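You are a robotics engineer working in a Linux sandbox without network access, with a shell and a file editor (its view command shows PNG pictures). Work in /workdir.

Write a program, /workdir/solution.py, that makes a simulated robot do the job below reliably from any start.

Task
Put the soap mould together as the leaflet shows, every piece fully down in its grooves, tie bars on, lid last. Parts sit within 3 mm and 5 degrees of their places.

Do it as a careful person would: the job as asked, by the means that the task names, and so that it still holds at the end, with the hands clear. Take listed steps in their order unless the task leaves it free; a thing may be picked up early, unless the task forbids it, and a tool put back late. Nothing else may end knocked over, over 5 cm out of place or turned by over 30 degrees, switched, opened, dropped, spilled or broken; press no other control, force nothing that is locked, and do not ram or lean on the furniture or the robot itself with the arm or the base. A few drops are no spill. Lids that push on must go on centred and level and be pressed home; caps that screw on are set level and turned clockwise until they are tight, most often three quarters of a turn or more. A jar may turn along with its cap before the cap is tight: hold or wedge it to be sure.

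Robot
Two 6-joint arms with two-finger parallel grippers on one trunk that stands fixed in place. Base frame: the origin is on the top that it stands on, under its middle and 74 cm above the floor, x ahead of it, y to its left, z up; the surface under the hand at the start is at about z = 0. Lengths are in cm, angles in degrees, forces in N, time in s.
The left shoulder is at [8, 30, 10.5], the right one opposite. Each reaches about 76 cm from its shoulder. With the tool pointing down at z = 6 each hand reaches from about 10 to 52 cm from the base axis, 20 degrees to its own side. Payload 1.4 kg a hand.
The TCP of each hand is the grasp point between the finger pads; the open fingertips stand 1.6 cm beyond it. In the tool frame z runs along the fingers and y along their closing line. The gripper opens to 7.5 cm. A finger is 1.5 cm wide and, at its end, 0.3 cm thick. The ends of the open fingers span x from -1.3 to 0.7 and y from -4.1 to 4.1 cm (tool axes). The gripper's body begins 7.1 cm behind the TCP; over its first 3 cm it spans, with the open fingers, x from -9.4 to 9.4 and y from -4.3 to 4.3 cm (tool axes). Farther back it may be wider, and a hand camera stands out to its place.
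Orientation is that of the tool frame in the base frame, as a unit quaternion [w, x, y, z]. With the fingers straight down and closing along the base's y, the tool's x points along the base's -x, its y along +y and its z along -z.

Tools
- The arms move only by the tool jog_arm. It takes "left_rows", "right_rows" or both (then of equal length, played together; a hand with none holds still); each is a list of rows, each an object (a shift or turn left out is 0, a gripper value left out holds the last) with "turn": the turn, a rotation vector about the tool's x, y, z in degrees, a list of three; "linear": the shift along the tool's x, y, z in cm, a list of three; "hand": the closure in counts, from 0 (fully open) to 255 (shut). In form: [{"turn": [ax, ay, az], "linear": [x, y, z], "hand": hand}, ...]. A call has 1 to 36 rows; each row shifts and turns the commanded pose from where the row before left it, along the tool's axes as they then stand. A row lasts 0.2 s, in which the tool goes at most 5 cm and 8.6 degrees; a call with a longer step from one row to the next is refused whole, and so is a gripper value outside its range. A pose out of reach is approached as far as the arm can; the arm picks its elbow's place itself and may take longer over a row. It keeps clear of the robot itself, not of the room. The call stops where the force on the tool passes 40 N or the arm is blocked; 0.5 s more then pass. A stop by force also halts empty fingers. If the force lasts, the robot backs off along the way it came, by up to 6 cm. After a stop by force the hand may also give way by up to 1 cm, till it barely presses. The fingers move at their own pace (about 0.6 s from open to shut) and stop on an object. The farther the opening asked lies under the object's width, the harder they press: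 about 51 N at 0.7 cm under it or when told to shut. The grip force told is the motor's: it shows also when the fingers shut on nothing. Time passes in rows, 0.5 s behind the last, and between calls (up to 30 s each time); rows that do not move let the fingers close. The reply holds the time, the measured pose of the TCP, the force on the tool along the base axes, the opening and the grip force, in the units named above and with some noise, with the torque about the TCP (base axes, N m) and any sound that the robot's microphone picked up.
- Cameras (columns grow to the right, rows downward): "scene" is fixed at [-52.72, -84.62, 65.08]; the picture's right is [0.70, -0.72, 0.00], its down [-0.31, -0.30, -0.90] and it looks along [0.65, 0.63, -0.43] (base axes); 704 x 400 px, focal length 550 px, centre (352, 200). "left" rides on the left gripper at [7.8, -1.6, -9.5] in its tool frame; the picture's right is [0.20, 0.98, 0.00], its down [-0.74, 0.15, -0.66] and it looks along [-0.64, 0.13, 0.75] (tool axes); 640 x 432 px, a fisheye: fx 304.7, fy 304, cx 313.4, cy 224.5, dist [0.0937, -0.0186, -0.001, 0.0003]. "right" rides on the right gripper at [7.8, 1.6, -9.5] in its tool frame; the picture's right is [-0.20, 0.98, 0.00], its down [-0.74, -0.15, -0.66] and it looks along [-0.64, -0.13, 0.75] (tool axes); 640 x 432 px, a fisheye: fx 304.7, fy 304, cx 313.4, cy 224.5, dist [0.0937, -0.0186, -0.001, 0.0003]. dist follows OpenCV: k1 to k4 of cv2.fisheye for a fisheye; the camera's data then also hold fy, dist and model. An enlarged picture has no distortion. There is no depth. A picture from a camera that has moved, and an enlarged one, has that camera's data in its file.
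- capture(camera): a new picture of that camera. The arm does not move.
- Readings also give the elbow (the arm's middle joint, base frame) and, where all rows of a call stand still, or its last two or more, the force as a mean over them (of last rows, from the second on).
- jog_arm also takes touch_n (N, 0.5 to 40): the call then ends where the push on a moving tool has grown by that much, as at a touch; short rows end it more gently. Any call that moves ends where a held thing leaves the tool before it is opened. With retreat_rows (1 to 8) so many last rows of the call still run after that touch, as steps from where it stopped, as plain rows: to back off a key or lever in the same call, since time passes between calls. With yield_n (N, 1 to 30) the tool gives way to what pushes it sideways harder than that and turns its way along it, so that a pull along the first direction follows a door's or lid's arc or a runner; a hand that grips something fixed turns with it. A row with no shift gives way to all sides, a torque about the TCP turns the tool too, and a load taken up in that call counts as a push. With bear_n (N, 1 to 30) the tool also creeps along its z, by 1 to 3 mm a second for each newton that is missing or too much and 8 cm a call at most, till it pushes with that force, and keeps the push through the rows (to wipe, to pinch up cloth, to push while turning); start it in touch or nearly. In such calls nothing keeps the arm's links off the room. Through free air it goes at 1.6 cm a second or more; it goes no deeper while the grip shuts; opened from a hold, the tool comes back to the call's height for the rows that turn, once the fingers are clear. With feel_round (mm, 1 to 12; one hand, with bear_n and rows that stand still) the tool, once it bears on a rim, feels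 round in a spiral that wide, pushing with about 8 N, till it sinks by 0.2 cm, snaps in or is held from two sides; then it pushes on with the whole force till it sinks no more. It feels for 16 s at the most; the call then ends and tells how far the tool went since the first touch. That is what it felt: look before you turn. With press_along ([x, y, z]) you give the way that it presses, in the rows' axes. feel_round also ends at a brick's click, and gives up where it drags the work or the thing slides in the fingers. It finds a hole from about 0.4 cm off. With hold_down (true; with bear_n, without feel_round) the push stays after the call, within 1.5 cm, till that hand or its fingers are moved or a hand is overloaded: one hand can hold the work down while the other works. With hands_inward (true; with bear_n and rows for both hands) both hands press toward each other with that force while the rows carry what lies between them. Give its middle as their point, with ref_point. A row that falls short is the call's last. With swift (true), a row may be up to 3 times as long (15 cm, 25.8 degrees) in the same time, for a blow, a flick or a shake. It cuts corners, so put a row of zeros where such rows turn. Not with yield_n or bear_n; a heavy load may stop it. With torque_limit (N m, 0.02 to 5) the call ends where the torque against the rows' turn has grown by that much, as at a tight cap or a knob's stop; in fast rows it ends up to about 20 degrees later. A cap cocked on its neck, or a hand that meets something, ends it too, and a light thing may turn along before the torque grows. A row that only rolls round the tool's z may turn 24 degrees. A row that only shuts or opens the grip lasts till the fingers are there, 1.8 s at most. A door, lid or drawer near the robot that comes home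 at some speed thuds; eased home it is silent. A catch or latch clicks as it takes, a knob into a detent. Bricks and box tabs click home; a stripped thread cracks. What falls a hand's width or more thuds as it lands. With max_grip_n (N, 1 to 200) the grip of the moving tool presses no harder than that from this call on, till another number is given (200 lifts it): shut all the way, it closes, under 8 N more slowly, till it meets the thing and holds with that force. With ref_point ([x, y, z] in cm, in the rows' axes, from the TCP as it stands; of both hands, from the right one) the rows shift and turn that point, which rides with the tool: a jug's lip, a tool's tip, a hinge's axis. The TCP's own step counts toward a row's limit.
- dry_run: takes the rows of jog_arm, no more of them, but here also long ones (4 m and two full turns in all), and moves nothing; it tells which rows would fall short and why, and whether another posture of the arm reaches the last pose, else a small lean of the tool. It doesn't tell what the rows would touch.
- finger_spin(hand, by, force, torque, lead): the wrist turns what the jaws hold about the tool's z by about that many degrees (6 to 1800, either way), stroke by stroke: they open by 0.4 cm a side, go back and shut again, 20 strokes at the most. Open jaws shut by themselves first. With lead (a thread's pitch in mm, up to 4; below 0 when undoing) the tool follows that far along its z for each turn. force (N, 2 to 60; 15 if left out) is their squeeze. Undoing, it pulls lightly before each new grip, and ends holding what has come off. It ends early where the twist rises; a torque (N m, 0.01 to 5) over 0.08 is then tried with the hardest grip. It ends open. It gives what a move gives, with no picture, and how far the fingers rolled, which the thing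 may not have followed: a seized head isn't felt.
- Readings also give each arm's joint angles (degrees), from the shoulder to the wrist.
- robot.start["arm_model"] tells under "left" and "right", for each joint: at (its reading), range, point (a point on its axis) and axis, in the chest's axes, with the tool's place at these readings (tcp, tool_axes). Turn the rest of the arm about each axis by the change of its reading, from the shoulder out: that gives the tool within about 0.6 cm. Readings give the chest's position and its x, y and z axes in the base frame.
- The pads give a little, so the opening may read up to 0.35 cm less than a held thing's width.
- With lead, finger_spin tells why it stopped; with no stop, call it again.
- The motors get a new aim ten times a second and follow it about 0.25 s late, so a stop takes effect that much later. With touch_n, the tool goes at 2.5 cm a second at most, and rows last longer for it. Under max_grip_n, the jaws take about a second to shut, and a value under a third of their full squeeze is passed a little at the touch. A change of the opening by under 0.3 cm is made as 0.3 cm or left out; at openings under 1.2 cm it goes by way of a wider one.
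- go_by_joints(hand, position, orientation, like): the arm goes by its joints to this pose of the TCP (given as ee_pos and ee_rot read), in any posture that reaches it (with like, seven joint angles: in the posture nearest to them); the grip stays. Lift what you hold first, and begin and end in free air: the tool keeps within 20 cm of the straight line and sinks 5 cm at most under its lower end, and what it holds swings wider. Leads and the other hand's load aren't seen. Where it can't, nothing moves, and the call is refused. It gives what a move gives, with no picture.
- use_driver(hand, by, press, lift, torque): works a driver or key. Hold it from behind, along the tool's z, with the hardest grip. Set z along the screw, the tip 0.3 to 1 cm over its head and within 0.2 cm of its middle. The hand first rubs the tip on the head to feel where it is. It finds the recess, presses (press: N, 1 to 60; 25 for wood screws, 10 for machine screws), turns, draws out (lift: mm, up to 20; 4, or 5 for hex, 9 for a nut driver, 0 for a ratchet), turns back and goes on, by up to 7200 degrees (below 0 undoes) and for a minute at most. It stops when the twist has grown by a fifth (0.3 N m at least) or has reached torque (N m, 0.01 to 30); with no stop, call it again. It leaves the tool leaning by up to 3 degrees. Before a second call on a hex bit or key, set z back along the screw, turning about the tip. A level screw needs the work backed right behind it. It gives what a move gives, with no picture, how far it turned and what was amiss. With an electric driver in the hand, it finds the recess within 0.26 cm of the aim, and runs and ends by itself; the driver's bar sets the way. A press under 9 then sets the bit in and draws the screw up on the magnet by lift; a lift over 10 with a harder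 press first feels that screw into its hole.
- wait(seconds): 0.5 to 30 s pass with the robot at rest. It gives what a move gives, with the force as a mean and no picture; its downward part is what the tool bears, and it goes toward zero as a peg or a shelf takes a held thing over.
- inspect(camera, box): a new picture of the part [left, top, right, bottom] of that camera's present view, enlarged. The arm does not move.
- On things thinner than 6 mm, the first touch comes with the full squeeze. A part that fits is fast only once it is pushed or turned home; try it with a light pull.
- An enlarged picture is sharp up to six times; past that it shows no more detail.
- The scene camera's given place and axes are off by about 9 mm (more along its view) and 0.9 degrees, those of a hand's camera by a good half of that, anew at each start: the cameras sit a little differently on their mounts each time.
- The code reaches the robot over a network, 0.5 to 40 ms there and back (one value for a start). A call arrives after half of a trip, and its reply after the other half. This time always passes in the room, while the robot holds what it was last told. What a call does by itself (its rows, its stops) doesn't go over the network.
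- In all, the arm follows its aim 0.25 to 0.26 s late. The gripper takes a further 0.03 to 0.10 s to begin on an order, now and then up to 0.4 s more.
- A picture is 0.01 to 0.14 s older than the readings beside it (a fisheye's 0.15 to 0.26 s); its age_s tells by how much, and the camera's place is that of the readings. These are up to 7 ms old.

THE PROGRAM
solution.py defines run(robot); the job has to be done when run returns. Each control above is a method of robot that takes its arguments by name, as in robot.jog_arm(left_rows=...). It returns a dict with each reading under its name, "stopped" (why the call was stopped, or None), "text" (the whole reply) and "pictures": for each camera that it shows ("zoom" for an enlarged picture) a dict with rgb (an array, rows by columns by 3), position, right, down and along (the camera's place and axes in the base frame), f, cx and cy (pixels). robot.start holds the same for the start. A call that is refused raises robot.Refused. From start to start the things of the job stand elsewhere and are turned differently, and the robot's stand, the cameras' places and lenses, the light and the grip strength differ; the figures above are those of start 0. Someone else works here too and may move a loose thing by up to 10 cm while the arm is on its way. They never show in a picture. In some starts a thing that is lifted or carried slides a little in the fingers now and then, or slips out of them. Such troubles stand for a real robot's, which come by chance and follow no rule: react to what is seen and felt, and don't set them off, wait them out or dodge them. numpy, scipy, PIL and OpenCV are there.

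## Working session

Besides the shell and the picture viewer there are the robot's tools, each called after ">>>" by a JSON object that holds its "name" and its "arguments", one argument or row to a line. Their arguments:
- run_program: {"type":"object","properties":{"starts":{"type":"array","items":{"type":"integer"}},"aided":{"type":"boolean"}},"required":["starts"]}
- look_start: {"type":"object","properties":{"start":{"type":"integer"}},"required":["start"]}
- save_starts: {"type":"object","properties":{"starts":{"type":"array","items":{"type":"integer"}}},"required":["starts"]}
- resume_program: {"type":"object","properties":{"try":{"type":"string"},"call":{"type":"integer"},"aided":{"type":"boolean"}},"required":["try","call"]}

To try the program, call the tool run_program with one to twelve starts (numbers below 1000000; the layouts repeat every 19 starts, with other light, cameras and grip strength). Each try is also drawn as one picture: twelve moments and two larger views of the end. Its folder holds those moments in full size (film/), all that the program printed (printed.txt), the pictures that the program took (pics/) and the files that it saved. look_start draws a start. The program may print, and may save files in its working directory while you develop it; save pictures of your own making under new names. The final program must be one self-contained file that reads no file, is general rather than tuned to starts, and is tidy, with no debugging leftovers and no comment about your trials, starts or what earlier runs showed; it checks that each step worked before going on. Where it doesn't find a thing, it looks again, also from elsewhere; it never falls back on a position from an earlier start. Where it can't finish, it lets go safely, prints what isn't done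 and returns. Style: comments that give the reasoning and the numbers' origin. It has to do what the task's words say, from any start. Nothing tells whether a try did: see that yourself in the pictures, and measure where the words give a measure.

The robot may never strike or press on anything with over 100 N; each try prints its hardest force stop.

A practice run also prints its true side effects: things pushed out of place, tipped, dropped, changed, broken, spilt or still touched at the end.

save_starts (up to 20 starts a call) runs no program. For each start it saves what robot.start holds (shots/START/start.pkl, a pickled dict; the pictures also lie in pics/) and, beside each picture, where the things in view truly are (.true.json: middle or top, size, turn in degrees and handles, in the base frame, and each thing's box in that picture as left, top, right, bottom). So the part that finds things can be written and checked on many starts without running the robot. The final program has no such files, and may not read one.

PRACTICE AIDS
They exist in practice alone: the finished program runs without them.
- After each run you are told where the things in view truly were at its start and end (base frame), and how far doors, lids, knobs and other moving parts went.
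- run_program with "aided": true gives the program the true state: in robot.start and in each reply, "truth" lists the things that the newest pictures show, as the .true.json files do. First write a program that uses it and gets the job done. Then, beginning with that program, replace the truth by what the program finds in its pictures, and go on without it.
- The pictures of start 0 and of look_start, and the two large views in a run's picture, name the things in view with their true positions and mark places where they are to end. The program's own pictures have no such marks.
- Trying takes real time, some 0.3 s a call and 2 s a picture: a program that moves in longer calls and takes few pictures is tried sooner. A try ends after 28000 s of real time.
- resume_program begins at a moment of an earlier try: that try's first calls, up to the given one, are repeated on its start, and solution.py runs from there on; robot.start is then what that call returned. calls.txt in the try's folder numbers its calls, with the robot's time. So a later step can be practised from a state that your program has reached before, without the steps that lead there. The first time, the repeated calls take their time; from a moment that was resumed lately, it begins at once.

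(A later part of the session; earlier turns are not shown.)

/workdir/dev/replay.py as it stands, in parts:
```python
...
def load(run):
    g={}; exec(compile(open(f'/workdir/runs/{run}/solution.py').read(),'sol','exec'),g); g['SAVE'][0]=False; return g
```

```bash
cd /workdir; sed -n 1,260p src/h_job.py
```

```text
# ---------------------------------------------------------------- the job

SKY = 11.6  # the highest things, the pins, reach up to 10.6
# Here the sides point away from the left shoulder and the cross pieces away from the right one.
# Lowering a part then moves only joints that don't shift it across its groove.
BEST_PLACE = shift(27, 6) @ turn(z=-32)
LEAFLET_X, POLE_RADIUS = 49.0, 5.0  # where the leaflet may begin, and the foot of the robot's trunk
STILL, HALF_TURN, ON_EDGE = np.eye(4), turn(z=180), turn(x=90)
IN_HAND = spread(0.5, 0.05, 0.35, 0.4, 4, 0.4)  # the pads hold a part's faces, but it may slide along them
ON_KNOB = spread(0.4, 0.4, 0.35, 4, 4, 5)  # a round knob squares nothing up
SIDE_GRASP = shift(z=5.8) @ aimed(18)


def plate_grasp(plate):
    """Leaning well, so that the camera sees both lower corners and the wrist reaches over the mould."""
    return shift(z=plate.shape.body[1, 2] - 1.6) @ aimed(33)


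class Job:
    def __init__(self, robot):
        self.world = world = World()
        self.left, self.right = Hand(world, robot, 'left'), Hand(world, robot, 'right')
        for hand in (self.left, self.right):  # the fingers in view tell how the camera sits
            Fit(world, hand.camera, [Picture(robot.start['pictures'][hand.side])], hand.fingers).search().refine().accept()

        def parts(count, name, shape, paint):
            return [Thing(world, name, shape, paint) for _ in range(count)]
        self.base = Thing(world, 'base', base_shape(), 'beech')
        self.stand, self.rack = Thing(world, 'stand', stand_shape(), 'blue'), Thing(world, 'rack', rack_shape(), 'blue')
        self.lid = Thing(world, 'lid', lid_shape(), 'pine')
        self.sides = parts(2, 'side', side_shape(), 'pine')
        self.ends = parts(2, 'end board', plain(END_SIZE, 'beech', glare=0.7), 'beech')
        self.dividers = parts(5, 'divider', plain(DIVIDER_SIZE, 'white', bevel=0.06), 'white')
        self.ties = parts(2, 'tie bar', plain(TIE_SIZE, 'red', bevel=0.08), 'red')
        # The holders' slots, measured like the parts; the pictures have to confirm what stands in them.
        for side, y, facing in zip(self.sides, (4.5, 10.0), (HALF_TURN, STILL)):
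            side.put(self.stand, shift(0, y, BOARD_TOP) @ facing, spread(0.3, 0.1, 0.02, 0.3, 0.1, 0.3))
        for k, plate in enumerate(self.dividers + self.ends):
            plate.put(self.rack, shift(4.6 * k - 13.6, 5, BOARD_TOP) @ turn(z=90), spread(0.1, 0.1, 0.02, 0.5, 0.1, 0.5))
        # Where each part can be put down. The rack's block is empty by the time that a tie bar is taken.
        self.homes = {part: (part.parent, part.rest) for part in self.sides + self.dividers + self.ends}
        self.homes.update({tie: (self.rack, shift(0, 5, HOLDER_TOP)) for tie in self.ties})
        self.homes[self.lid] = self.stand, shift(0, -5.8, BOARD_TOP)
        self.handled = set()

    # ---- moving

    def go(self, hand, *poses, **options):
        self.check(hand, hand.line(*poses, **options))

    def check(self, hand, stopped):
        if hand.held and hand.opening < hand.width / 2:
            part, hand.held = hand.held, None
            part.put(None, upright(part.pose), spread(3, 3, 3, 30, 30, 30))
            raise Slip(f'the {part.name} slipped out')
        if stopped:
            raise Trouble(f'the {hand.side} arm was stopped ({stopped})')

    def raised(self, hand, tool):
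        """This pose, lifted till the hand and its load pass over everything."""
        lowest = tool[2, 3] - 1.8
        if hand.held:
            corners = apply(tool @ hand.held.local, hand.held.shape.corners)
            lowest = min(lowest, corners[:, 2].min() - 1.0)  # it may sink in the grip
        return shift(z=max(SKY + 2 * (self.lid.parent is self.base) - lowest, 0)) @ tool

    def rise(self, hand):
        if self.raised(hand, hand.pose)[2, 3] > hand.pose[2, 3] + 0.5:
            self.go(hand, self.raised(hand, hand.pose))

    def fly(self, hand, goal, opening=None):
        self.rise(hand)
        self.check(hand, hand.swing(self.raised(hand, goal), opening=opening))
        if hand.pose[2, 3] > goal[2, 3] + 1:
            self.go(hand, goal)
        hand.trim()

    def outlook(self, hand, bearing):
        """From here the camera sees the table from about 12 to 50 cm out."""
        return shift(*hand.points[0, :2]) @ turn(z=bearing) @ shift(17, 0, 20) @ aimed(15)

    def park(self, hand):
        self.fly(hand, self.outlook(hand, 20 if hand is self.left else -20), FULL_OPENING)

    def vantages(self, hand, spot, count):
        """So many poses within reach that show a spot of the table well, from different directions."""
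        out = np.asarray(spot)[:2] - hand.points[0, :2]
        bearing = np.arctan2(out[1], out[0]) / DEG
        poses = [shift(*spot[:2]) @ turn(z=bearing + angle) @ shift(-back, 0, 18) @ aimed(lean)
                 for back, lean in ((6, 10), (1, 3), (12, 22)) for angle in (0, 50, -50, 90, -90)]
        if np.linalg.norm(out) < 23:
            poses = [self.outlook(hand, bearing + angle) @ turn(y=15) for angle in (0, 25, -25)]
        return [p for p in poses if p[0, 3] < LEAFLET_X and hand.reaches(p)][:count]

    # ---- looking

    def seek(self, hand, things, poses):
        """Looks from these poses (None: from where the hand is) till all the things are found."""
        for view in poses:
            if view is not None:
                self.fly(hand, self.raised(hand, view), None if hand.held else FULL_OPENING)
            picture = hand.capture()
            hand.look(picture=picture)
            if all(thing.known or discover(hand, picture, thing, *self.ways_to_lie(thing)) for thing in things):
                return True
        return False

    def ways_to_lie(self, thing):
        if thing in (self.base, self.stand, self.rack):
            return [STILL] if thing is self.base else [STILL, HALF_TURN], [(0, 0.02)]
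        rests = [(0, 0.1), (BOARD_TOP, 0.1), (BOARD_TOP / 2, 0.8)] + [(HOLDER_TOP, 0.4)] * (thing in self.handled)
        return [STILL, ON_EDGE] if thing in self.ties else [STILL], rests

    def survey(self):
        left, right = self.left, self.right
        for hand, things, bearings in ((left, [self.base], (-50, -70, -30)), (left, [self.stand, self.lid], (20, 0, 35, -20)),
                                       (right, [self.base], (55,)), (right, [self.rack], (0, 15, -15))):
            if not self.seek(hand, things, [self.outlook(hand, bearing) for bearing in bearings]):
                raise Trouble('not found: ' + ', '.join(thing.name for thing in things if not thing.known))

    def find_again(self, hand, thing):
        """Seeks a thing from where the hand is, round its last place, and then over all of the table
        that the hand overlooks."""
        sign = 1 if hand is self.left else -1
        views = [None, *self.vantages(hand, thing.pose[:2, 3], 3)] if thing.known else []
        views += [view for x, y in ((35, 40), (50, 36), (18, 40), (35, 52), (32, 15), (32, -5), (15, 12))
                  for view in self.vantages(hand, (x, sign * y), 2)]
        last = thing.parent, thing.rest
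        thing.forget()
        if not self.seek(hand, [thing], views):
            thing.put(*last, np.zeros(6))  # good enough for letting go
            raise Trouble(f'the {thing.name} was not found')

    def reconsider(self, hand, picture, part, guesses, doubt):
        """Moves a part to the best of some guesses, if that fits the picture clearly better than
        its present pose does. It is fitted by itself, as the many edges behind it would drown that."""
        world = self.world

        def attempt(guess):
            part.put(part.parent, guess, doubt)
            return Fit(world, hand.camera, [picture], [part]).search(tries=600).refine()

        def merit(fit):
            share, count = fit.support()
            fit.undo()
            return count * (share - 0.5)
        fit = Fit(world, hand.camera, [picture], [part]).refine((3.0, 1.8))
        share, count = fit.support()
        least = merit(fit) + 0.1 * count + 5
        if share > 0.85:
            return
        before = part.rest, world.state.copy(), world.cover.copy()
        merits = [merit(attempt(guess)) for guess in guesses]
        if max(merits) > least:
            attempt(guesses[np.argmax(merits)]).accept()
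        else:
            part.rest, world.state, world.cover = before

    def look_in_hand(self, hand, picture):
        """A held part may have sunk and tipped between the pads."""
        guesses = [pose(p=-drop * hand.pose[2, :3]) @ turn(y=tilt) @ hand.gripped
                   for drop in (0.2, 0.8, 1.4) for tilt in (0, -7, 7, -14, 14)]
        self.reconsider(hand, picture, hand.held, guesses, ON_KNOB if hand.held is self.lid else IN_HAND)

    def look_at_mould(self, hand, *spots, slips=False):
        """Everything that the held part touches gives way a little, so each look starts with new doubt."""
        self.base.loosen(spread(0.05, 0.05, 0, 0, 0, 0.15))
        for side in self.sides:
            if side.parent is self.base:
                side.loosen(spread(0.03, 0.02, 0, 1, 0, 0.05))
        picture = hand.capture()
        if slips:
            self.look_in_hand(hand, picture)
        return hand.look(*spots, size=5, picture=picture)

    # ---- taking

    def approach(self, hand, thing, grasp, opening):
        """Brings the open fingers round a thing in stages. False if it is no longer where it was."""
        self.fly(hand, self.raised(hand, shift(z=8) @ thing.pose @ grasp), opening)
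        for height, pace in ((8, 2), (3.5, 2), (0, 1)):
            goal = shift(z=height) @ thing.pose @ grasp
            self.go(hand, goal, pace=pace)
            if hand.pose[2, 3] > goal[2, 3] + 1.2:  # more than friction explains: the fingers have met something
                return False
            hand.trim()
            if thing.parent is None:
                thing.loosen(spread(0.15, 0.15, 0.03, 0.3, 0.3, 0.7))
            fit = hand.look()
            if thing not in fit.traced or height and not fit.confirms(thing):
                return False
        hand.steer(lambda tool: to_twist(inv(thing.pose @ grasp) @ tool) / spread(0.35, 0.15, 0.3, 1.2, 1.5, 1.2), 3)
        return True

    def width(self, part, grasp):
        return KNOB_WIDTH if part is self.lid else part.shape.size[np.abs(grasp[:3, 1]).argmax()]

    def grasp(self, hand, part, choose, spare):
        """Closes the fingers on a part, with the grasp that choose() gives for where it now lies."""
        for _ in range(5):
            if part.known:
                grasp = choose()
                width = self.width(part, grasp)
                if self.approach(hand, part, grasp, width + spare):
                    hand.grip(0)
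                    if abs(hand.opening - width + 0.1) < min(0.3, width / 2):  # the pads give by 1 mm
                        return
                    hand.grip(width + spare)
                    self.go(hand, shift(z=6) @ hand.pose)
            self.find_again(hand, part.parent if part.parent in (self.stand, self.rack) else part)
        raise Trouble(f'the {part.name} could not be gripped')

    def take(self, hand, part, choose, spare):
        self.grasp(hand, part, choose, spare)
        # The pads square the part up between them; along them it stays where it was.
        local = inv(hand.pose) @ part.pose
        if part is not self.lid:
            across = max([*local[:3, :3].T, *-local[:3, :3].T], key=lambda axis: axis[1])
            local = pose(rot(np.cross(across, (0, 1, 0)))) @ local
        local[1, 3] -= apply(local, part.shape.middle)[1]
        # What stands in a slot is drawn straight out of it.
        out = shift(z=6.5 if part.parent is self.base else 2.5) @ (part.pose @ inv(local) if part.parent else hand.pose)
        part.put(hand, local, ON_KNOB / 2 if part is self.lid else spread(0.15, 0.08, 0.15, 0.7, 1.0, 0.7))
        hand.held, hand.width, hand.gripped = part, hand.opening, local
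        self.handled.add(part)
        self.go(hand, out, pace=0.8)
        self.rise(hand)
        picture = hand.capture()
        self.look_in_hand(hand, picture)
        hand.look(picture=picture)

    def release(self, hand, spare, away=6 * UP):
        """Lets go of the held part where it is, and draws the fingers away past it."""
        part, hand.held = hand.held, None
        hand.relax()
        part.put(None, part.pose, spread(0.3, 0.3, 0.3, 2, 2, 2))
        hand.grip(min(hand.opening + spare, FULL_OPENING))
        self.go(hand, pose(p=away) @ hand.pose)

    def put_back(self, hand, lies=(STILL, HALF_TURN)):
        """Sets the held part down at its home, in the one of these turns that the hand reaches best."""
        part = hand.held
        board, home = self.homes[part]
        places = [board.pose @ home @ shift(*-apply(lie, part.shape.middle)[:2], -apply(lie, part.shape.corners)[:, 2].min()) @ lie
                  for lie in lies]
        place = min(places, key=lambda place: hand.solve(place @ inv(part.local), margin=5)[1])
        self.fly(hand, shift(z=3) @ place @ inv(part.local))
        picture = hand.capture()
        self.look_in_hand(hand, picture)
        hand.look(picture=picture)
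        self.go(hand, *[shift(z=z) @ place @ inv(part.local) for z in (2.5, -0.3)], pace=0.5)
        self.release(hand, 1.2, -6 * hand.pose[:3, 2])

    def best_grasp(self, hand, part, grasps, spare, places=()):
        """The first of these grasps with room for the hand, that reaches the part and one of its places, or None."""
        def fits(grasp, room):
            tools = [shift(z=z) @ part.pose @ grasp for z in (0, 2, 8)]
            opening = spare and self.width(part, grasp) + spare
            return (all(hand.room(tool, opening, [part]) > room for tool in tools)
                    and hand.reaches(*tools, shift(z=SKY + 2 - tools[0][2, 3]) @ tools[0])
```

```bash
cd /workdir; sed -n 260,500p src/h_job.py
```

```text
                    and hand.reaches(*tools, shift(z=SKY + 2 - tools[0][2, 3]) @ tools[0])
                    and (not places or any(hand.reaches(place @ grasp, shift(z=4) @ place @ grasp) for place in places))
                    and hand.clear(tools[0]))
        return next((grasp for room in (0.25, 0.05) for grasp in grasps if fits(grasp, room)), None)

    def top(self, part):
        """The middle of the face of a lying part that is uppermost, in the part's axes."""
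        lie = max((turn(x=angle) for angle in (0, 90, 180, 270)), key=lambda lie: (part.pose @ lie)[2, 2])
        return shift(*part.shape.middle) @ lie @ shift(z=np.abs(lie[:3, 2]) @ part.shape.size / 2)

    def nudge(self, hand, part):
        """Draws a part 3 cm by its top with the shut fingers: away from what is in the way, and to easier reach."""
        top = part.pose @ self.top(part)
        outline = apply(part.pose, part.shape.points[::10]) * (1, 1, 0) + (top[2, 3] - 0.5) * UP
        ways = np.array([turn(z=angle)[:3, 0] for angle in range(0, 360, 30)])
        runs = np.cumprod([[self.world.room(outline + length * way, [part]) > -0.2 for length in range(1, 6)]
                           for way in ways], axis=1).sum(1)
        out = (top[:3, 3] - hand.points[0]) * (1, 1, 0)
        wish = runs @ ways / len(ways) + (32 * unit(out) - out) / 15
        way = ways[np.argmax(ways @ wish + runs)]
        # The fingers' lowest corner comes down behind the middle, so that the part doesn't tip.
        touches = [inv(part.pose) @ pose(p=top[:3, 3] - 0.4 * way + 0.6 * UP) @ turn(z=np.arctan2(out[1], out[0]) / DEG + angle)
                   @ aimed(lean) @ shift(-0.7, 0, -1.6) for lean in (20, 5) for angle in (0, 45, -45, 90, -90)]
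        touch = self.best_grasp(hand, part, touches, 0)
        if touch is None:
            raise Trouble(f'the {part.name} lies where the hand cannot take it')
        if self.approach(hand, part, touch, 0):
            pressed = shift(z=-1.1) @ part.pose @ touch
            self.go(hand, pressed, pose(p=3 * way) @ pressed, pace=0.5)
            hand.relax()
            self.rise(hand)
        self.find_again(hand, part)

    # ---- the base

    def base_room(self, place):
        """The least distance of the base in this place from other things, the trunk and the arms' feet."""
        outline = self.base.shape.points[::25] * [1, 1, 0]
        points = apply(place, np.vstack([outline + z * UP for z in (0.7, 2.0)]))
        feet = [(np.zeros(2), POLE_RADIUS), (self.left.points[0, :2], 9.0), (self.right.points[0, :2], 9.0)]
        return min(self.world.room(points, self.base.family()), LEAFLET_X + 4 - points[:, 0].max(),
                   *[np.linalg.norm(points[:, :2] - middle, axis=1).min() - radius for middle, radius in feet])

    def workable(self, place):
        plates = [place @ shift(x, 0, z) @ turn(z=90) @ turn(y=slant) @ plate_grasp(self.ends[0])
                  for x in (-PIN_X, PIN_X) for z, slant in ((BASE_SIZE[2], 0), (MOULD_TOP + 2, 10), (SKY, 0))]
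        sides = [place @ shift(0, y, z) @ turn(y=4) @ SIDE_GRASP for y in (-GROOVE_Y, GROOVE_Y) for z in (0, SKY + 1)]
        return self.right.reaches(*plates) and self.left.reaches(*sides)

    def choose_place(self):
        """The place nearest to the best one that the base can be slid to."""
        def cost(place):
            distance, angle = gap(place, BEST_PLACE)
            return distance + angle / 3
        now = upright(self.base.pose)
        if cost(now) < 4 and self.workable(now):
            return now
        places = [shift(x, y) @ BEST_PLACE @ turn(z=angle) for x in np.arange(-6, 7, 1.5) for y in np.arange(-9, 7, 1.5)
                  for angle in range(-24, 45, 4)]
        least = min(self.base_room(now), 2.0) - 0.3
        for place in sorted(places, key=cost):
            if (self.base_room(place) > 2.5 and all(self.base_room(blend(now, place, k / 8)) > least for k in range(1, 8))
                    and self.workable(place)):
                return place
        return now

    def bring_base(self):
        """Slides the base, held by a rim, to where both arms work well on it."""
        base = self.base
        for _ in range(3):
            if abs(wrap(heading(base.pose) - heading(BEST_PLACE))) > 90:  # both its ends are alike
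                base.put(None, base.pose @ HALF_TURN, spread(0.3, 0.3, 0.02, 0.1, 0.1, 1))
            goal = self.choose_place()
            if gap(base.pose, goal)[0] < 1.5 and gap(base.pose, goal)[1] < 4:
                break
            rim = (GROOVE_Y + (SIDE_SIZE[1] + PLAY) / 2 + BASE_SIZE[1] / 2) / 2
            ways = [(hand, shift(0, y, 3.2) @ flip @ aimed(0)) for hand in (self.left, self.right)
                    for y in (-rim, rim) for flip in (STILL, HALF_TURN)]

            def strain(way):
                solved = [way[0].solve(blend(base.pose, goal, share) @ way[1], margin=5) for share in (0, 0.5, 1)]
                return sum(1000 * miss for _, miss in solved) + max(abs(joints[5]) for joints, _ in solved)
            hand, grasp = min(ways, key=strain)
            if self.approach(hand, base, grasp, 3.2):
                self.drag(hand, goal)
            else:
                self.find_again(hand, base)
            self.park(hand)
        if not self.workable(upright(base.pose)):
            raise Trouble('the base could not be brought within reach of both arms')

    def drag(self, hand, goal):
        """Friction holds the soft arm back by centimetres, so its command is led by what it lags."""
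        base, lead = self.base, np.zeros(6)
        hand.grip(0)
        grasp = inv(base.pose) @ hand.pose
        for step in range(40 * (hand.opening > 1)):
            distance, angle = gap(base.pose, goal)
            if distance < 1 and angle < 2.5:
                break
            wanted = hand.solve(blend(base.pose, goal, 1 / max(distance / 1.5, angle / 4, 1)) @ grasp, hand.joints)[0]
            stopped = hand.send([hand.chain(joints + lead)[0] for joints in ((hand.joints + wanted) / 2, wanted)], rest=0)
            lead = 0.95 * (lead + 0.7 * (wanted - hand.joints))
            base.put(None, upright(hand.pose @ inv(grasp)), spread(0.5, 0.5, 0.03, 0.3, 0.3, 3))
            if stopped or hand.opening < 1:
                break
            if step % 3 == 2:
                hand.look()
                grasp = upright(inv(base.pose) @ hand.pose @ inv(grasp)) @ grasp
        hand.relax()
        hand.grip(3.2)
        self.go(hand, shift(z=8) @ hand.pose)
        base.loosen(spread(0.5, 0.5, 0, 0, 0, 3))
        if not hand.look().confirms(base):
            self.find_again(hand, base)

    # ---- the pieces

    def across(self, x, z):
        """The seat of a cross piece: between the tops of the two sides as they now stand."""
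        near, far = sorted((apply(side.pose, (x * np.sign(side.local[0, 0]), 0, SIDE_SIZE[2])) for side in self.sides),
                           key=lambda point: apply(inv(self.base.pose), point)[1])
        return shift(*(near + far)[:2] / 2, z) @ turn(z=np.arctan2(*(far - near)[1::-1]) / DEG)

    def sits(self, hand, part, place):
        """Whether a part that was let go has its place on the base."""
        left = inv(self.base.pose) @ part.pose
        part.put(self.base, place, spread(0.15, 0.1, 0.05, 1, 0.3, 0.7))
        fit = self.look_at_mould(hand)
        self.reconsider(hand, fit.pictures[0], part, [left, shift(z=1) @ place], spread(0.3, 0.15, 0.5, 1.5, 3, 1))
        distance, angle = gap(place, part.local)
        return fit.confirms(part) and distance < 0.4 and angle < 3.5

    def fit(self, hand, part, take, spare, seat, half, enter):
        """Takes a part, puts it in and makes sure that it sits right, or else does it again."""
        for attempt in range(5):
            try:
                if not hand.held:
                    take()
                seating = Seating(self, hand, seat, half, attempt)
                if not enter(seating):
                    print(f'Trying again: the {part.name} would not go in')
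                    self.rise(hand)
                    continue
                # A part that sticks is let go all the same: pulling it would bring the mould up with it.
                seating.down()
            except Slip as slip:
                print('Trying again:', slip)
                self.find_again(hand, part)
                continue
            place = inv(self.base.pose) @ seat() @ seating.flip
            self.release(hand, spare)
            if self.sits(hand, part, place):
                return
            print(f'Trying again: the {part.name} does not sit right')
        raise Trouble(f'the {part.name} could not be put in')

    def fit_side(self, side):
        # Its slots have to face the middle, so the way that they face now decides its groove.
        flip = turn(z=180 * (side.pose[0, 0] < 0))
        self.fit(self.left, side, partial(self.take, self.left, side, lambda: flip @ SIDE_GRASP, 2.2), 2.2,
                 lambda: self.base.pose @ shift(0, GROOVE_Y * flip[0, 0], GROOVE_FLOOR), SIDE_SIZE[0] / 2, seat_side)

    def fit_plate(self, plate, x):
        def choose():
            return turn(z=180 * (plate.pose[1, 0] < 0)) @ plate_grasp(plate)
        self.fit(self.right, plate, partial(self.take, self.right, plate, choose, 1.8), 1.8,
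                 partial(self.across, x, BASE_SIZE[2]), END_SIZE[0] / 2, seat_plate)

    def tie_grasp(self, tie, x):
        """A grasp for a bar as it lies, or None. Far out the wrist has to roll towards the arm."""
        top = self.top(tie)
        grasps = [top @ flip @ shift(along, 0, -0.6) @ turn(x=roll) @ shift(z=z) @ aimed(lean)
                  for roll in (0, 8, -8, 16, -16) for along in (0, -1.5, -3, 1.5, 3) for z in (1.2, 1.6)
                  for lean in (20, 14, 28, 6) for flip in (STILL, HALF_TURN)]
        places = [self.across(x, MOULD_TOP) @ flip for flip in (STILL, HALF_TURN)] if abs(top[2, 2]) > 0.5 else []
        return self.best_grasp(self.right, tie, grasps, 1.6, places)

    def take_tie(self, tie, x):
        hand = self.right

        def choose():
            for _ in range(4):
                grasp = self.tie_grasp(tie, x)
                if grasp is not None:
                    return grasp
                self.nudge(hand, tie)
            raise Trouble('the tie bar lies where the hand cannot take it')
        for _ in range(3):
            self.take(hand, tie, choose, 1.6)
            if abs(tie.local[1, 1]) > 0.5:
                return
            # It stood on edge. Let go 50 degrees over, it is well past the 34 at which it balances.
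            standing = pose(nearest_rotation(np.rint(inv(upright(tie.pose)) @ tie.pose)[:3, :3]))
            self.put_back(hand, [flip @ turn(x=roll) @ standing for roll in (50, -50) for flip in (STILL, HALF_TURN)])
            self.rise(hand)
            self.find_again(hand, tie)
        raise Trouble('the tie bar could not be laid flat')

    def fit_tie(self, x):
        self.seek(self.right, self.ties, [self.outlook(self.right, -12)])
        # One bar may lie in the way of the fingers for the other.
        tie = min((tie for tie in self.ties if tie.parent is not self.base),
                  key=lambda tie: not tie.known or self.tie_grasp(tie, x) is None)
        self.fit(self.right, tie, partial(self.take_tie, tie, x), 2.0, partial(self.across, x, MOULD_TOP), GROOVE_Y, seat_tie)

    def fit_lid(self):
        # Held crosswise, the lid leaves the camera a view of both tie bars. The fingertips go down to 3 mm over it.
        grasps = [flip @ turn(z=angle) @ shift(z=3.45) @ aimed(lean) for lean in (15, 25)
                  for angle in (-70, -50, -30, -10, 10, 30, 50, 70) for flip in (STILL, HALF_TURN)]

        def seat():
            return self.base.pose @ shift(z=MOULD_TOP - PLUG_SIZE[2])

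        def choose():
            grasp = self.best_grasp(self.left, self.lid, grasps, 3.0, [seat(), seat() @ HALF_TURN])
            if grasp is None:
                raise Trouble('the lid lies where the hand cannot take it')
            return grasp
        self.fit(self.left, self.lid, partial(self.take, self.left, self.lid, choose, 3.0), 3.0, seat, LID_SIZE[0] / 2, seat_lid)

    def steps(self):
        """The leaflet's steps in their order, each with its name."""
        slots = [-END_X, END_X, *SLOT_PITCH * np.arange(-2, 3)]
        return [('finding the parts', self.survey), ('placing the base', self.bring_base),
                *[('side', partial(self.fit_side, side)) for side in self.sides],
                ('clearing the left hand', partial(self.park, self.left)),
                *[(plate.name, partial(self.fit_plate, plate, x)) for plate, x in zip(self.ends + self.dividers, slots)],
                *[('tie bar', partial(self.fit_tie, x)) for x in (-PIN_X, PIN_X)],
                ('clearing the right hand', partial(self.park, self.right)),
                ('lid', self.fit_lid), ('clearing the left hand', partial(self.park, self.left))]

    def let_go(self, hand):
        """Puts down what the hand holds, and takes it out of the way."""
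        hand.relax()
        if hand.held:
            self.put_back(hand)
        hand.grip(min(hand.opening + 1, FULL_OPENING))
        self.park(hand)
```

```bash
cd /workdir; ls runs | tr '\n' ' '; for r in runs/02[0-2]*; do echo == $r; grep -E "SLID|STOPPED|Trying|FIND|Stopped" $r/printed.txt | cut -c1-150; done
```

```text
002_start9 003_start9 004_start5 005_start9 006_start13 006_start14 007_start5 008_start1 008_start14 009_start3 010_start3 011_start21 011_start24 011_start27 011_start29 011_start30 011_start34 012_start22 013_start22 014_start22 015_start22 016_start22 017_start22 018_start22 019_start22 019_start39 020_start0 020_start2 020_start4 020_start6 021_start2 021_start6 022_start0 022_start10 022_start18 022_start2 022_start3 022_start6 == runs/020_start0
FIND 499 tie bar
515     def _(old,s,hand,thing,*a,**k): print('FIND',hand.robot.n,thing.name); note('FIND',hand.robot.n,thing.name); return old(s,hand,thing,*a,**k)
== runs/020_start2
SLID 417 tie bar [ 0.01  0.03 -0.48 -0.11 -0.01 -0.59]
FIND 430 tie bar
== runs/020_start4
SLID 509 lid [-0.94 -0.02  0.11  2.96  0.2   0.86]
SLID 515 lid [ 0.57 -0.1  -0.09 -1.77 -1.28 -0.52]
== runs/020_start6
SLID 435 tie bar [ 0.02 -0.01 -1.04 -0.34 -0.98 -0.28]
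== runs/021_start2
FIND 164 tie bar
SLID 204 lid [-0.14 -0.22 -1.29  0.04 -1.4   0.15]
== runs/021_start6
== runs/022_start0
Trying again: the tie bar does not sit right
SLID 468 tie bar [-0.3   0.04 -0.22  0.65 -3.66  0.4 ]
FIND 487 tie bar
Stopped, because the tie bar was not found. Not done: tie bar, clearing the right hand, lid, clearing the left hand
== runs/022_start10
Trying again: the end board does not sit right
SLID 165 end board [ 0.9  -0.   -0.5   0.3  -0.13  0.01]
Trying again: the end board does not sit right
FIND 541 tie bar
Stopped, because the tie bar was not found. Not done: tie bar, clearing the right hand, lid, clearing the left hand
== runs/022_start18
FIND 481 tie bar
Stopped, because the tie bar was not found. Not done: tie bar, clearing the right hand, lid, clearing the left hand
== runs/022_start2
STOPPED 21 stopped in row 1 (right hand): the force on the tool passed its limit at 40 N (the readings are from after the stop); the commanded pose is
SLID 46 side [-0.1   0.21 -1.31 -0.03  0.84 -0.54]
FIND 50 base
FIND 489 tie bar
STOPPED 540 stopped in row 4 (left hand): the held thing left the tool; the commanded pose is now the measured one
Trying again: the lid slipped out
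FIND 540 lid
== runs/022_start3
SLID 473 lid [ 1.2   0.03 -0.23 -2.87 -0.18  0.23]
SLID 488 lid [-0.35  0.07  0.09  1.25  0.99 -0.15]
SLID 496 lid [-1.17  0.18  0.28  3.62  1.64 -0.1 ]
== runs/022_start6
STOPPED 48 stopped in row 5 (left hand): the held thing left the tool; the commanded pose is now the measured one
Trying again: the side slipped out
FIND 48 side
Stopped, because the side was not found. Not done: side, side, clearing the left hand, end board, end board, divider, divider, divider, divider, divid
```

```bash
cd /workdir; ls runs/022_start6 runs/022_start6/film; sed -n 44,52p runs/022_start6/calls.txt | cut -c1-300; grep STOPPED -A22 runs/022_start6/note.txt | cut -c1-250 | head -60
```

```text
runs/022_start6:
calls.txt
film
film.png
log.pkl
note.txt
o003.jpg
o005.jpg
o007.jpg
o010.jpg
o012.jpg
o015.jpg
o017.jpg
o019.jpg
o024.jpg
o028.jpg
o032.jpg
o036.jpg
o041.jpg
o043.jpg
o045.jpg
o049.jpg
o051.jpg
o053.jpg
o055.jpg
o057.jpg
o059.jpg
o061.jpg
o063.jpg
o065.jpg
o067.jpg
o069.jpg
o071.jpg
o073.jpg
pics
printed.txt
snaps.pkl
solution.py

runs/022_start6/film:
00_0s.png
01_14s.png
02_28s.png
03_40s.png
04_52s.png
05_62s.png
06_70s.png
07_87s.png
08_99s.png
09_115s.png
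10_135s.png
11_144s.png
44 58.9 s jog_arm
45 58.9 s capture
46 60.9 s jog_arm
47 62.4 s jog_arm
48 64.4 s jog_arm
49 64.8 s capture
50 69.9 s jog_arm
51 69.9 s capture
52 74.8 s jog_arm
STOPPED 48 clock: 64.4
left_ee_pos: [39.69, 49.0, 18.59]
left_ee_rot: [0.151, 0.054, 0.987, -0.015]
left_wrist_force: [-0.1, -0.1, -0.1]
left_torque: [0.01, -0.01, -0.01]
left_width: 0.0
left_finger_force: 40.6
left_joint angles: [-30.4, 23.7, 0.0, 61.0, 81.7, 79.0, -35.3]
left_elbow: [16.89, 36.39, 34.71]
right_ee_pos: [23.36, -36.08, 19.51]
right_ee_rot: [0.138, 0.208, 0.968, -0.003]
right_wrist_force: [0.2, -0.4, 0.7]
right_torque: [0.0, -0.01, -0.03]
right_width: 7.51
right_finger_force: 0.1
right_joint angles: [-22.0, -21.2, 0.0, 104.7, 80.8, 87.7, 2.6]
right_elbow: [-1.0, -27.19, 35.12]
left joints allow a turn about the tool's z of: [80.0, -160.0]
chest position: [-0.01, 0.02, 10.51]
chest axes: [[1.0, 0.0, 0.0], [0.0, 1.0, 0.0], [0.0, 0.0, 1.0]]
stopped in row 5 (left hand): the held thing left the tool; the commanded pose is now the measured one
FIND 48 side
     look 49 left 0.67 196 inn [-0.62 -0.06 -0.01  0.02 -0.31 -0.2 ] chi 10.0 ['stand', 'lid']
```

```bash
cd /workdir; cat > dev/sl.py <<'E'
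import pickle,sys,numpy as np
run=sys.argv[1]; lo,hi=int(sys.argv[2]),int(sys.argv[3]); side=sys.argv[4]; name=sys.argv[5]
L=pickle.load(open(f'/workdir/runs/{run}/log.pkl','rb'))
for i in range(lo,hi+1):
    n,a,r=L[i]
    rows=a.get(side+'_rows',[])
    print(i,n,len(rows),r.get('clock'),r.get(side+'_ee_pos'),r.get(side+'_width'),r.get(side+'_finger_force'),r.get('stopped'),[ (o['centre'],o['yaw'],o['tilt']) for o in r.get('truth',[]) if o['name']==name] if n=='capture' else '', [l for l in r.get('text','').split('\n') if 'sound' in l or 'heard' in l])
E
python3 dev/sl.py 022_start6 43 52 left 'grooved side'; python3 dev/sl.py 022_start2 534 543 left 'mould lid';python3 dev/sl.py 022_start2 40 47 left 'grooved side'; cat dev/mo.py dev/lay.py
```

```text
43 capture 0 None None None None None [([40.4, 55.0, 6.0], -6.0, 0), ([39.8, 49.5, 6.0], 174.0, 0)] []
44 jog_arm 4 58.9 [39.95, 49.09, 7.18] 3.59 0.1 None  []
45 capture 0 None None None None None [([40.4, 55.0, 6.0], -6.0, 0), ([39.8, 49.5, 6.0], 174.0, 0)] []
46 jog_arm 5 60.9 [39.95, 49.12, 7.08] 1.37 52.8 None  []
47 jog_arm 5 62.4 [39.77, 49.11, 8.75] 1.37 53.6 None  []
48 jog_arm 6 64.4 [39.69, 49.0, 18.59] 0.0 40.6 stopped in row 5 (left hand): the held thing left the tool; the commanded pose is now the measured one  []
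49 capture 0 None None None None None [([40.5, 55.4, 6.0], -6.0, 7), ([39.7, 52.1, 6.1], 174.0, 41)] []
50 jog_arm 8 69.9 [34.55, 46.63, 17.79] 7.51 0.1 None  []
51 capture 0 None None None None None [([40.5, 55.4, 6.0], -6.0, 7), ([39.7, 52.1, 6.1], 174.0, 41)] []
52 jog_arm 5 74.8 [29.03, 43.4, 18.04] 7.51 0.0 None  []
534 capture 0 None None None None None [([35.2, 30.3, 3.4], 3.0, 0)] []
535 jog_arm 5 689.6 [35.26, 30.52, 5.57] 5.96 0.1 None  []
536 capture 0 None None None None None [([35.2, 30.3, 3.4], 3.0, 0)] []
537 jog_arm 2 690.9 [35.22, 30.33, 5.34] 5.96 0.1 None  []
538 jog_arm 5 692.6 [35.25, 30.33, 5.35] 2.88 56.6 None  []
539 jog_arm 5 694.1 [34.77, 30.44, 6.76] 2.88 57.2 None  []
540 jog_arm 7 695.5 [34.5, 30.66, 12.67] 0.0 43.3 stopped in row 4 (left hand): the held thing left the tool; the commanded pose is now the measured one  []
541 capture 0 None None None None None [([34.0, 30.2, 3.4], 3.0, 0)] []
542 jog_arm 2 700.7 [34.51, 30.8, 14.09] 0.0 43.7 None  []
543 jog_arm 2 701.6 [34.06, 30.61, 14.21] 6.0 0.0 None  []
40 capture 0 None None None None None [([34.3, 46.0, 6.0], 3.0, 0), ([34.6, 40.6, 6.0], -177.0, 0)] []
41 jog_arm 5 57.5 [34.1, 40.73, 8.35] 3.6 0.0 None  []
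42 capture 0 None None None None None [([34.3, 46.0, 6.0], 3.0, 0), ([34.6, 40.6, 6.0], -177.0, 0)] []
43 jog_arm 5 59.4 [34.1, 40.92, 8.36] 1.36 57.5 None  []
44 jog_arm 5 60.9 [33.81, 40.8, 9.92] 1.36 56.7 None  []
45 jog_arm 6 62.6 [33.64, 40.7, 19.31] 1.36 57.1 None  []
46 capture 0 None None None None None [([34.3, 46.0, 6.0], 3.0, 0), ([33.9, 40.3, 15.7], -177.0, 1)] []
47 jog_arm 2 65.1 [33.44, 40.61, 20.57] 1.36 56.7 None  []
import sys,cv2,numpy as np
run=sys.argv[1]; cols=int(sys.argv[2]); sc=float(sys.argv[3])
ims=[]
for n in sys.argv[4:]:
    im=cv2.imread(f'/workdir/runs/{run}/o{int(n):03d}.jpg'); im=cv2.resize(im,None,fx=sc,fy=sc,interpolation=cv2.INTER_AREA); cv2.putText(im,n,(5,25),0,.8,(255,255,255),2); ims.append(im)
h=max(i.shape[0] for i in ims); w=max(i.shape[1] for i in ims); L=[]
for i in ims:
    c=np.zeros((h,w,3),np.uint8); c[:i.shape[0],:i.shape[1]]=i; L.append(c)
while len(L)%cols: L.append(np.zeros((h,w,3),np.uint8))
cv2.imwrite('/workdir/pics/m.png',np.vstack([np.hstack(L[r:r+cols]) for r in range(0,len(L),cols)]))
from lib import *
def truth_things(n):
    T={}
    for f in glob.glob(f'/workdir/shots/{n}/pics/*.true.json'):
        for o in json.load(open(f))['things']: T[(o['name'],tuple(o['centre']))]=o
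    return list(T.values())
if __name__=='__main__':
  for n in range(19):
    T=truth_things(n); R=[o for o in T if 'dividers board' in o['name']][0]; P=truth_pose(R)
    S=[o for o in T if 'sides board' in o['name']]
    print(n,'rack',R['centre'][:2],end=' ')
    for o in T:
        if o['name']=='tie bar': print('| tie',o['centre'],'in rack',apply(inv(P),o['centre'])[:2].round(1),int(wrap(o['yaw']+90,180)),'tilt',o['tilt'],end=' ')
    for o in T:
        if o['name']=='mould lid' and S: print('| lid',apply(inv(truth_pose(S[0])),o['centre']).round(1),int(wrap(o['yaw']-S[0]['yaw']-90,180)),o['tilt'],end=' ')
    print()
```

```bash
cd /workdir; python3 dev/mo.py 022_start6 2 1.2 45 49 51 53
```

```text
(no output)
```

```bash
cd /workdir; python3 dev/mo.py 022_start6 2 0.8 45 49 51 53
```

```text
(no output)
```

View /workdir/pics/m.png

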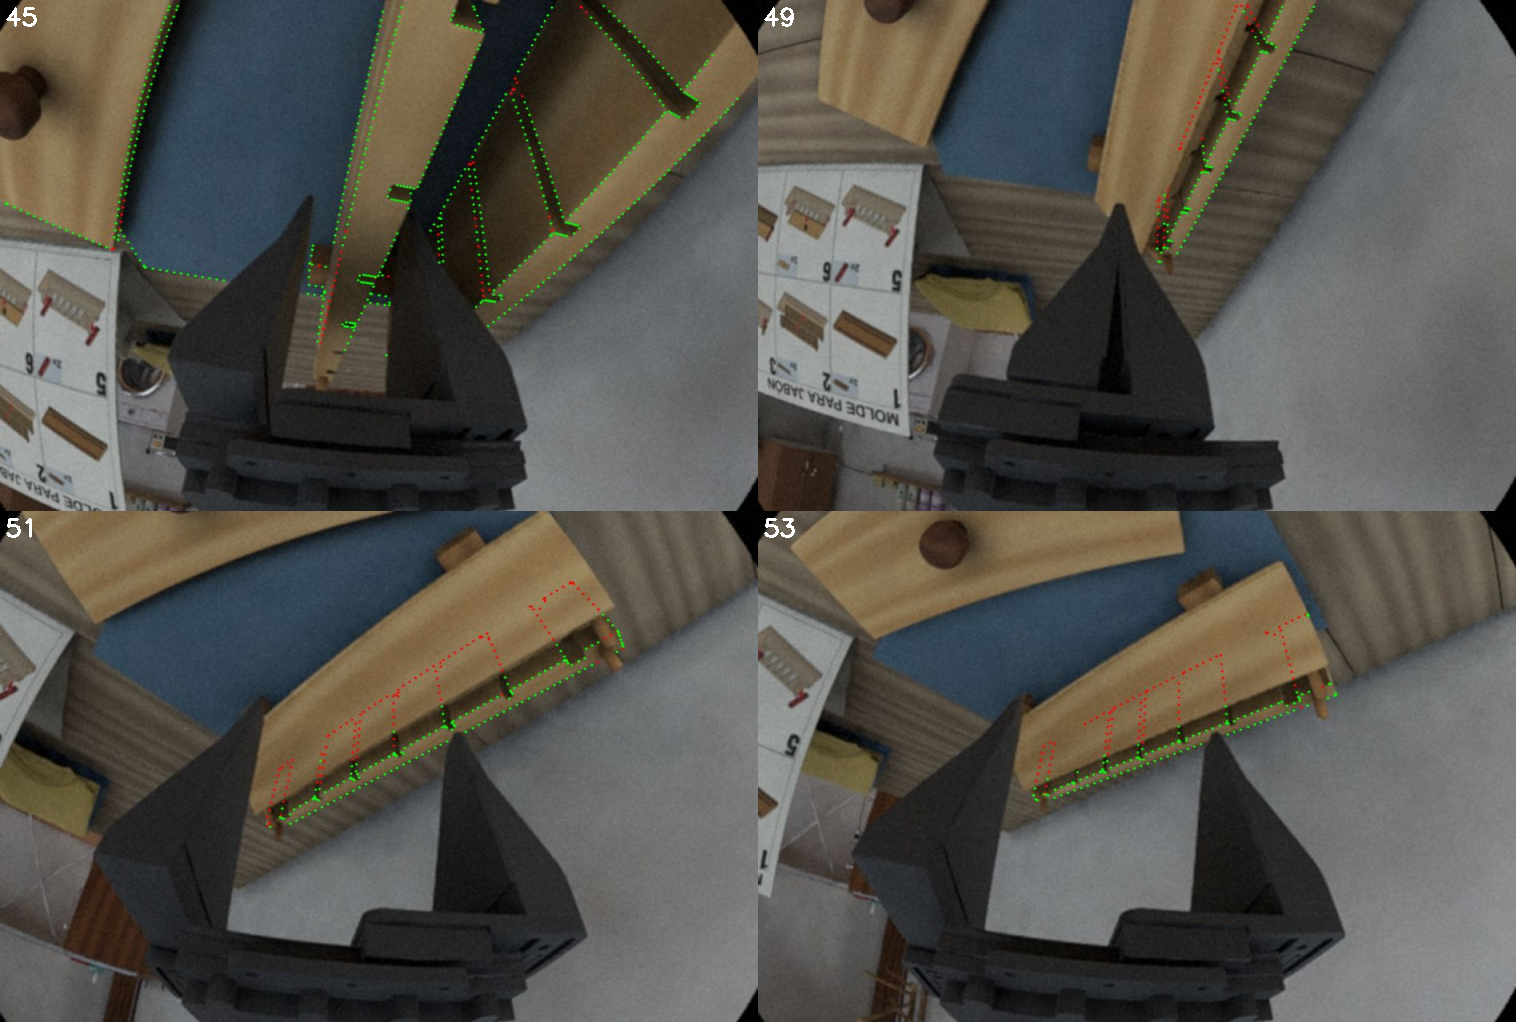

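```bash
cd /workdir; for r in runs/01[6-9]* runs/02[0-2]*; do echo == $r $(wc -l < $r/calls.txt); awk '/=====/{s=$2" "$3} /inhand/{print "   ",s,$0}' $r/note.txt | tr -s ' ' | cut -c1-110; done
```

```text
== runs/016_start22 2010
 end board inhand [ 0.39 0.02 -0.14 -0.33 -5.45 -0.1 ] w 0.9
 end board inhand [-0.48 0.01 -0.5 0.03 1.07 -0.43] w 0.91
 end board inhand [ 0.66 -0.02 0.03 -0.14 -2.45 0.59] w 0.91
 end board inhand [ 0.25 0.02 -0.97 0.06 -4.6 0.18] w 0.91
 end board inhand [-0.11 0.02 0.19 -0.34 -0.45 -0.19] w 0.9
 divider 615 inhand [-0.37 0.03 -0.3 -0.72 -2.4 -0.52] w 0.31
 tie bar inhand [-0.01 0.01 0.06 -1.05 -1.52 -0.2 ] w 2.11
 tie bar inhand [ 0. 0.06 0.18 0.11 -1.57 0.49] w 2.11
 tie bar inhand [-0.18 0.09 0.15 -0.24 0.96 -0.73] w 2.07
 tie bar inhand [-0.06 0.02 0.08 0.57 2.28 -0.16] w 2.07
 tie bar inhand [-0.05 0.01 0.08 0.44 2.29 -0.01] w 2.07
 tie bar inhand [-0.01 0. 0.01 0.21 0.45 0.01] w 2.07
 tie bar inhand [-0.01 0.01 0.04 0.31 0.17 0.04] w 2.07
 tie bar inhand [ 0.2 -0.07 -0.1 0.45 0.59 0.52] w 2.07
 tie bar inhand [-0.21 0.07 0.12 -0.24 0.56 -0.46] w 2.07
 tie bar inhand [ 0.19 -0.07 -0.06 0.1 1.23 0.51] w 2.07
 tie bar inhand [ 0.01 -0. 0. -0.02 0.39 0.03] w 2.07
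 tie bar inhand [ 0.02 0.01 -0.03 -0.01 -0.67 -0.1 ] w 2.07
 tie bar inhand [ 0.02 -0. -0.02 -0.04 -0.17 0.09] w 2.07
 tie bar inhand [-0.03 0. 0.04 -0.09 1.13 0. ] w 2.07
 tie bar inhand [ 0.03 -0.01 -0.04 0.02 -0.86 -0.02] w 2.07
 tie bar inhand [ 0.02 0. -0.02 -0.01 -0.6 0.1 ] w 2.07
 tie bar inhand [-0.13 0.04 0.04 -0.59 -0.73 -0.32] w 2.07
 tie bar inhand [-0.17 0.01 0.17 -0.35 2.31 -0.64] w 2.07
 tie bar inhand [ 0.31 -0.05 -0.15 0.68 -0.9 1.03] w 2.07
 tie bar inhand [ 0.03 0.01 -0.03 0.17 -0.67 0.19] w 2.07
 tie bar inhand [-0.18 0.05 0.08 -0.02 0.41 -0.48] w 2.07
 tie bar inhand [ 0.15 -0.05 -0.03 0.45 1.3 0.39] w 2.07
 tie bar inhand [ 0.02 0. -0.03 0.14 -0.62 0.08] w 2.07
 tie bar inhand [ 0.01 0. -0.01 0.02 -0.16 0.04] w 2.07
 tie bar inhand [ 0.02 0. -0.01 0.27 -0.47 0.05] w 2.07
 tie bar inhand [ 0.01 -0.01 -0. 0.25 0.26 -0.12] w 2.07
 tie bar inhand [ 0.01 0. -0.02 -0.06 -0.38 0.04] w 2.07
 tie bar inhand [ 0.03 0. -0.03 0.19 -0.62 0.1 ] w 2.07
 tie bar inhand [ 0.03 0. -0.03 0.22 -0.66 0.08] w 2.07
 tie bar inhand [ 0.02 0.01 -0.02 0.09 -0.3 0.1 ] w 2.07
 tie bar inhand [ 0.01 0. -0.02 -0.24 -0.42 0.08] w 2.07
 tie bar inhand [-0.17 0.06 0.1 0.03 0.27 -0.39] w 2.07
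 tie bar inhand [-0.01 -0. 0.03 0.25 1.34 0.04] w 2.07
 tie bar inhand [ 0.06 -0.01 -0.04 -0.08 -0.44 0.19] w 2.07
 tie bar inhand [-0.02 0.02 0.01 0.43 -0.14 -0. ] w 2.07
 tie bar inhand [ 0.15 -0.04 -0.07 0.66 0.15 0.38] w 2.07
 tie bar inhand [-0.02 -0. 0.02 0.02 0.58 -0.05] w 2.07
 tie bar inhand [ 0.03 0. -0.03 0.2 -0.65 0.08] w 2.07
 tie bar inhand [-0.02 -0. 0.02 0.24 1. -0.05] w 2.07
 tie bar inhand [ 0.02 -0.01 -0.03 0.1 -0.42 -0.07] w 2.07
 tie bar inhand [ 0.03 0.01 -0.02 0.38 -0.75 0.19] w 2.07
 tie bar inhand [ 0.02 0. -0.02 0.18 -0.57 0.09] w 2.07
 tie bar inhand [ 0.02 -0.01 -0.01 0.25 0.4 0.08] w 2.07
== runs/017_start22 313
== runs/018_start22 201
== runs/019_start22 645
 side 42 inhand [ 0.12 -0.02 -0.67 -0.19 -0.74 0.13] w 1.36
 divider 270 inhand [ 0.35 0.03 -0.59 0.21 -3.77 0.07] w 0.31
== runs/019_start39 599
 side 46 inhand [-0.04 -0.02 -0. -0.11 0.3 0.11] w 1.35
 end board inhand [ 0.05 -0.03 -0.04 -0.06 0.61 -0.02] w 0.89
== runs/020_start0 515
 side 34 inhand [-0.01 -0.07 -0. -0.59 0.09 0.07] w 1.37
== runs/020_start2 432
 side 37 inhand [-0.12 0.24 -0.1 0.62 0.11 -0.6 ] w 1.36
 side 72 inhand [ 0.12 -0.14 0. 0.16 -0.37 -0.21] w 1.36
 tie bar inhand [ 0.01 0.03 -0.48 -0.11 -0.01 -0.59] w 2.08
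== runs/020_start4 530
 side 45 inhand [-0.04 0. -0.08 -0.24 0.14 0.28] w 1.36
 end board inhand [ 0.09 -0.02 0. -0.3 -0.15 0.15] w 0.9
 end board inhand [ 0.24 0. 0.07 0.46 -0.35 0.34] w 0.9
 lid 481 inhand [-0.03 0.22 0.13 0.73 1.32 -0.71] w 2.88
 lid 481 inhand [-0.94 -0.02 0.11 2.96 0.2 0.86] w 2.88
 lid 481 inhand [ 0.57 -0.1 -0.09 -1.77 -1.28 -0.52] w 2.88
== runs/020_start6 452
 side 71 inhand [ 0.02 0. -0.27 -0.01 -0.15 0.15] w 1.37
 tie bar inhand [ 0.02 -0.01 -1.04 -0.34 -0.98 -0.28] w 2.07
== runs/021_start2 206
 inhand [-0.14 -0.22 -1.29 0.04 -1.4 0.15] w 2.68
== runs/021_start6 214
== runs/022_start0 513
 tie bar inhand [-0.3 0.04 -0.22 0.65 -3.66 0.4 ] w 2.09
== runs/022_start10 565
 side 47 inhand [-0.04 0.06 0. 0.49 0.53 0.06] w 1.37
 end board inhand [ 0.9 -0. -0.5 0.3 -0.13 0.01] w 0.91
 end board inhand [ 0.21 0.02 -0.15 0.54 1.91 -0.09] w 0.91
== runs/022_start18 509
== runs/022_start2 568
 side 35 inhand [-0.1 0.21 -1.31 -0.03 0.84 -0.54] w 1.36
 side 80 inhand [ 0.18 -0.15 -0.01 0.07 -0.46 -0.15] w 1.36
 divider 214 inhand [ 0.07 0.01 -0.18 -0.3 -1.88 0.28] w 0.32
 lid 529 inhand [ 0.06 0.16 0.04 -0.92 0.12 -0.2 ] w 2.88
== runs/022_start3 513
 lid 462 inhand [ 1.2 0.03 -0.23 -2.87 -0.18 0.23] w 2.88
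 lid 462 inhand [-0.35 0.07 0.09 1.25 0.99 -0.15] w 2.88
 lid 462 inhand [-1.17 0.18 0.28 3.62 1.64 -0.1 ] w 2.88
 lid 462 inhand [ 0.08 -0.04 -0.04 -0.17 -0.08 0.07] w 2.88
== runs/022_start6 79
```

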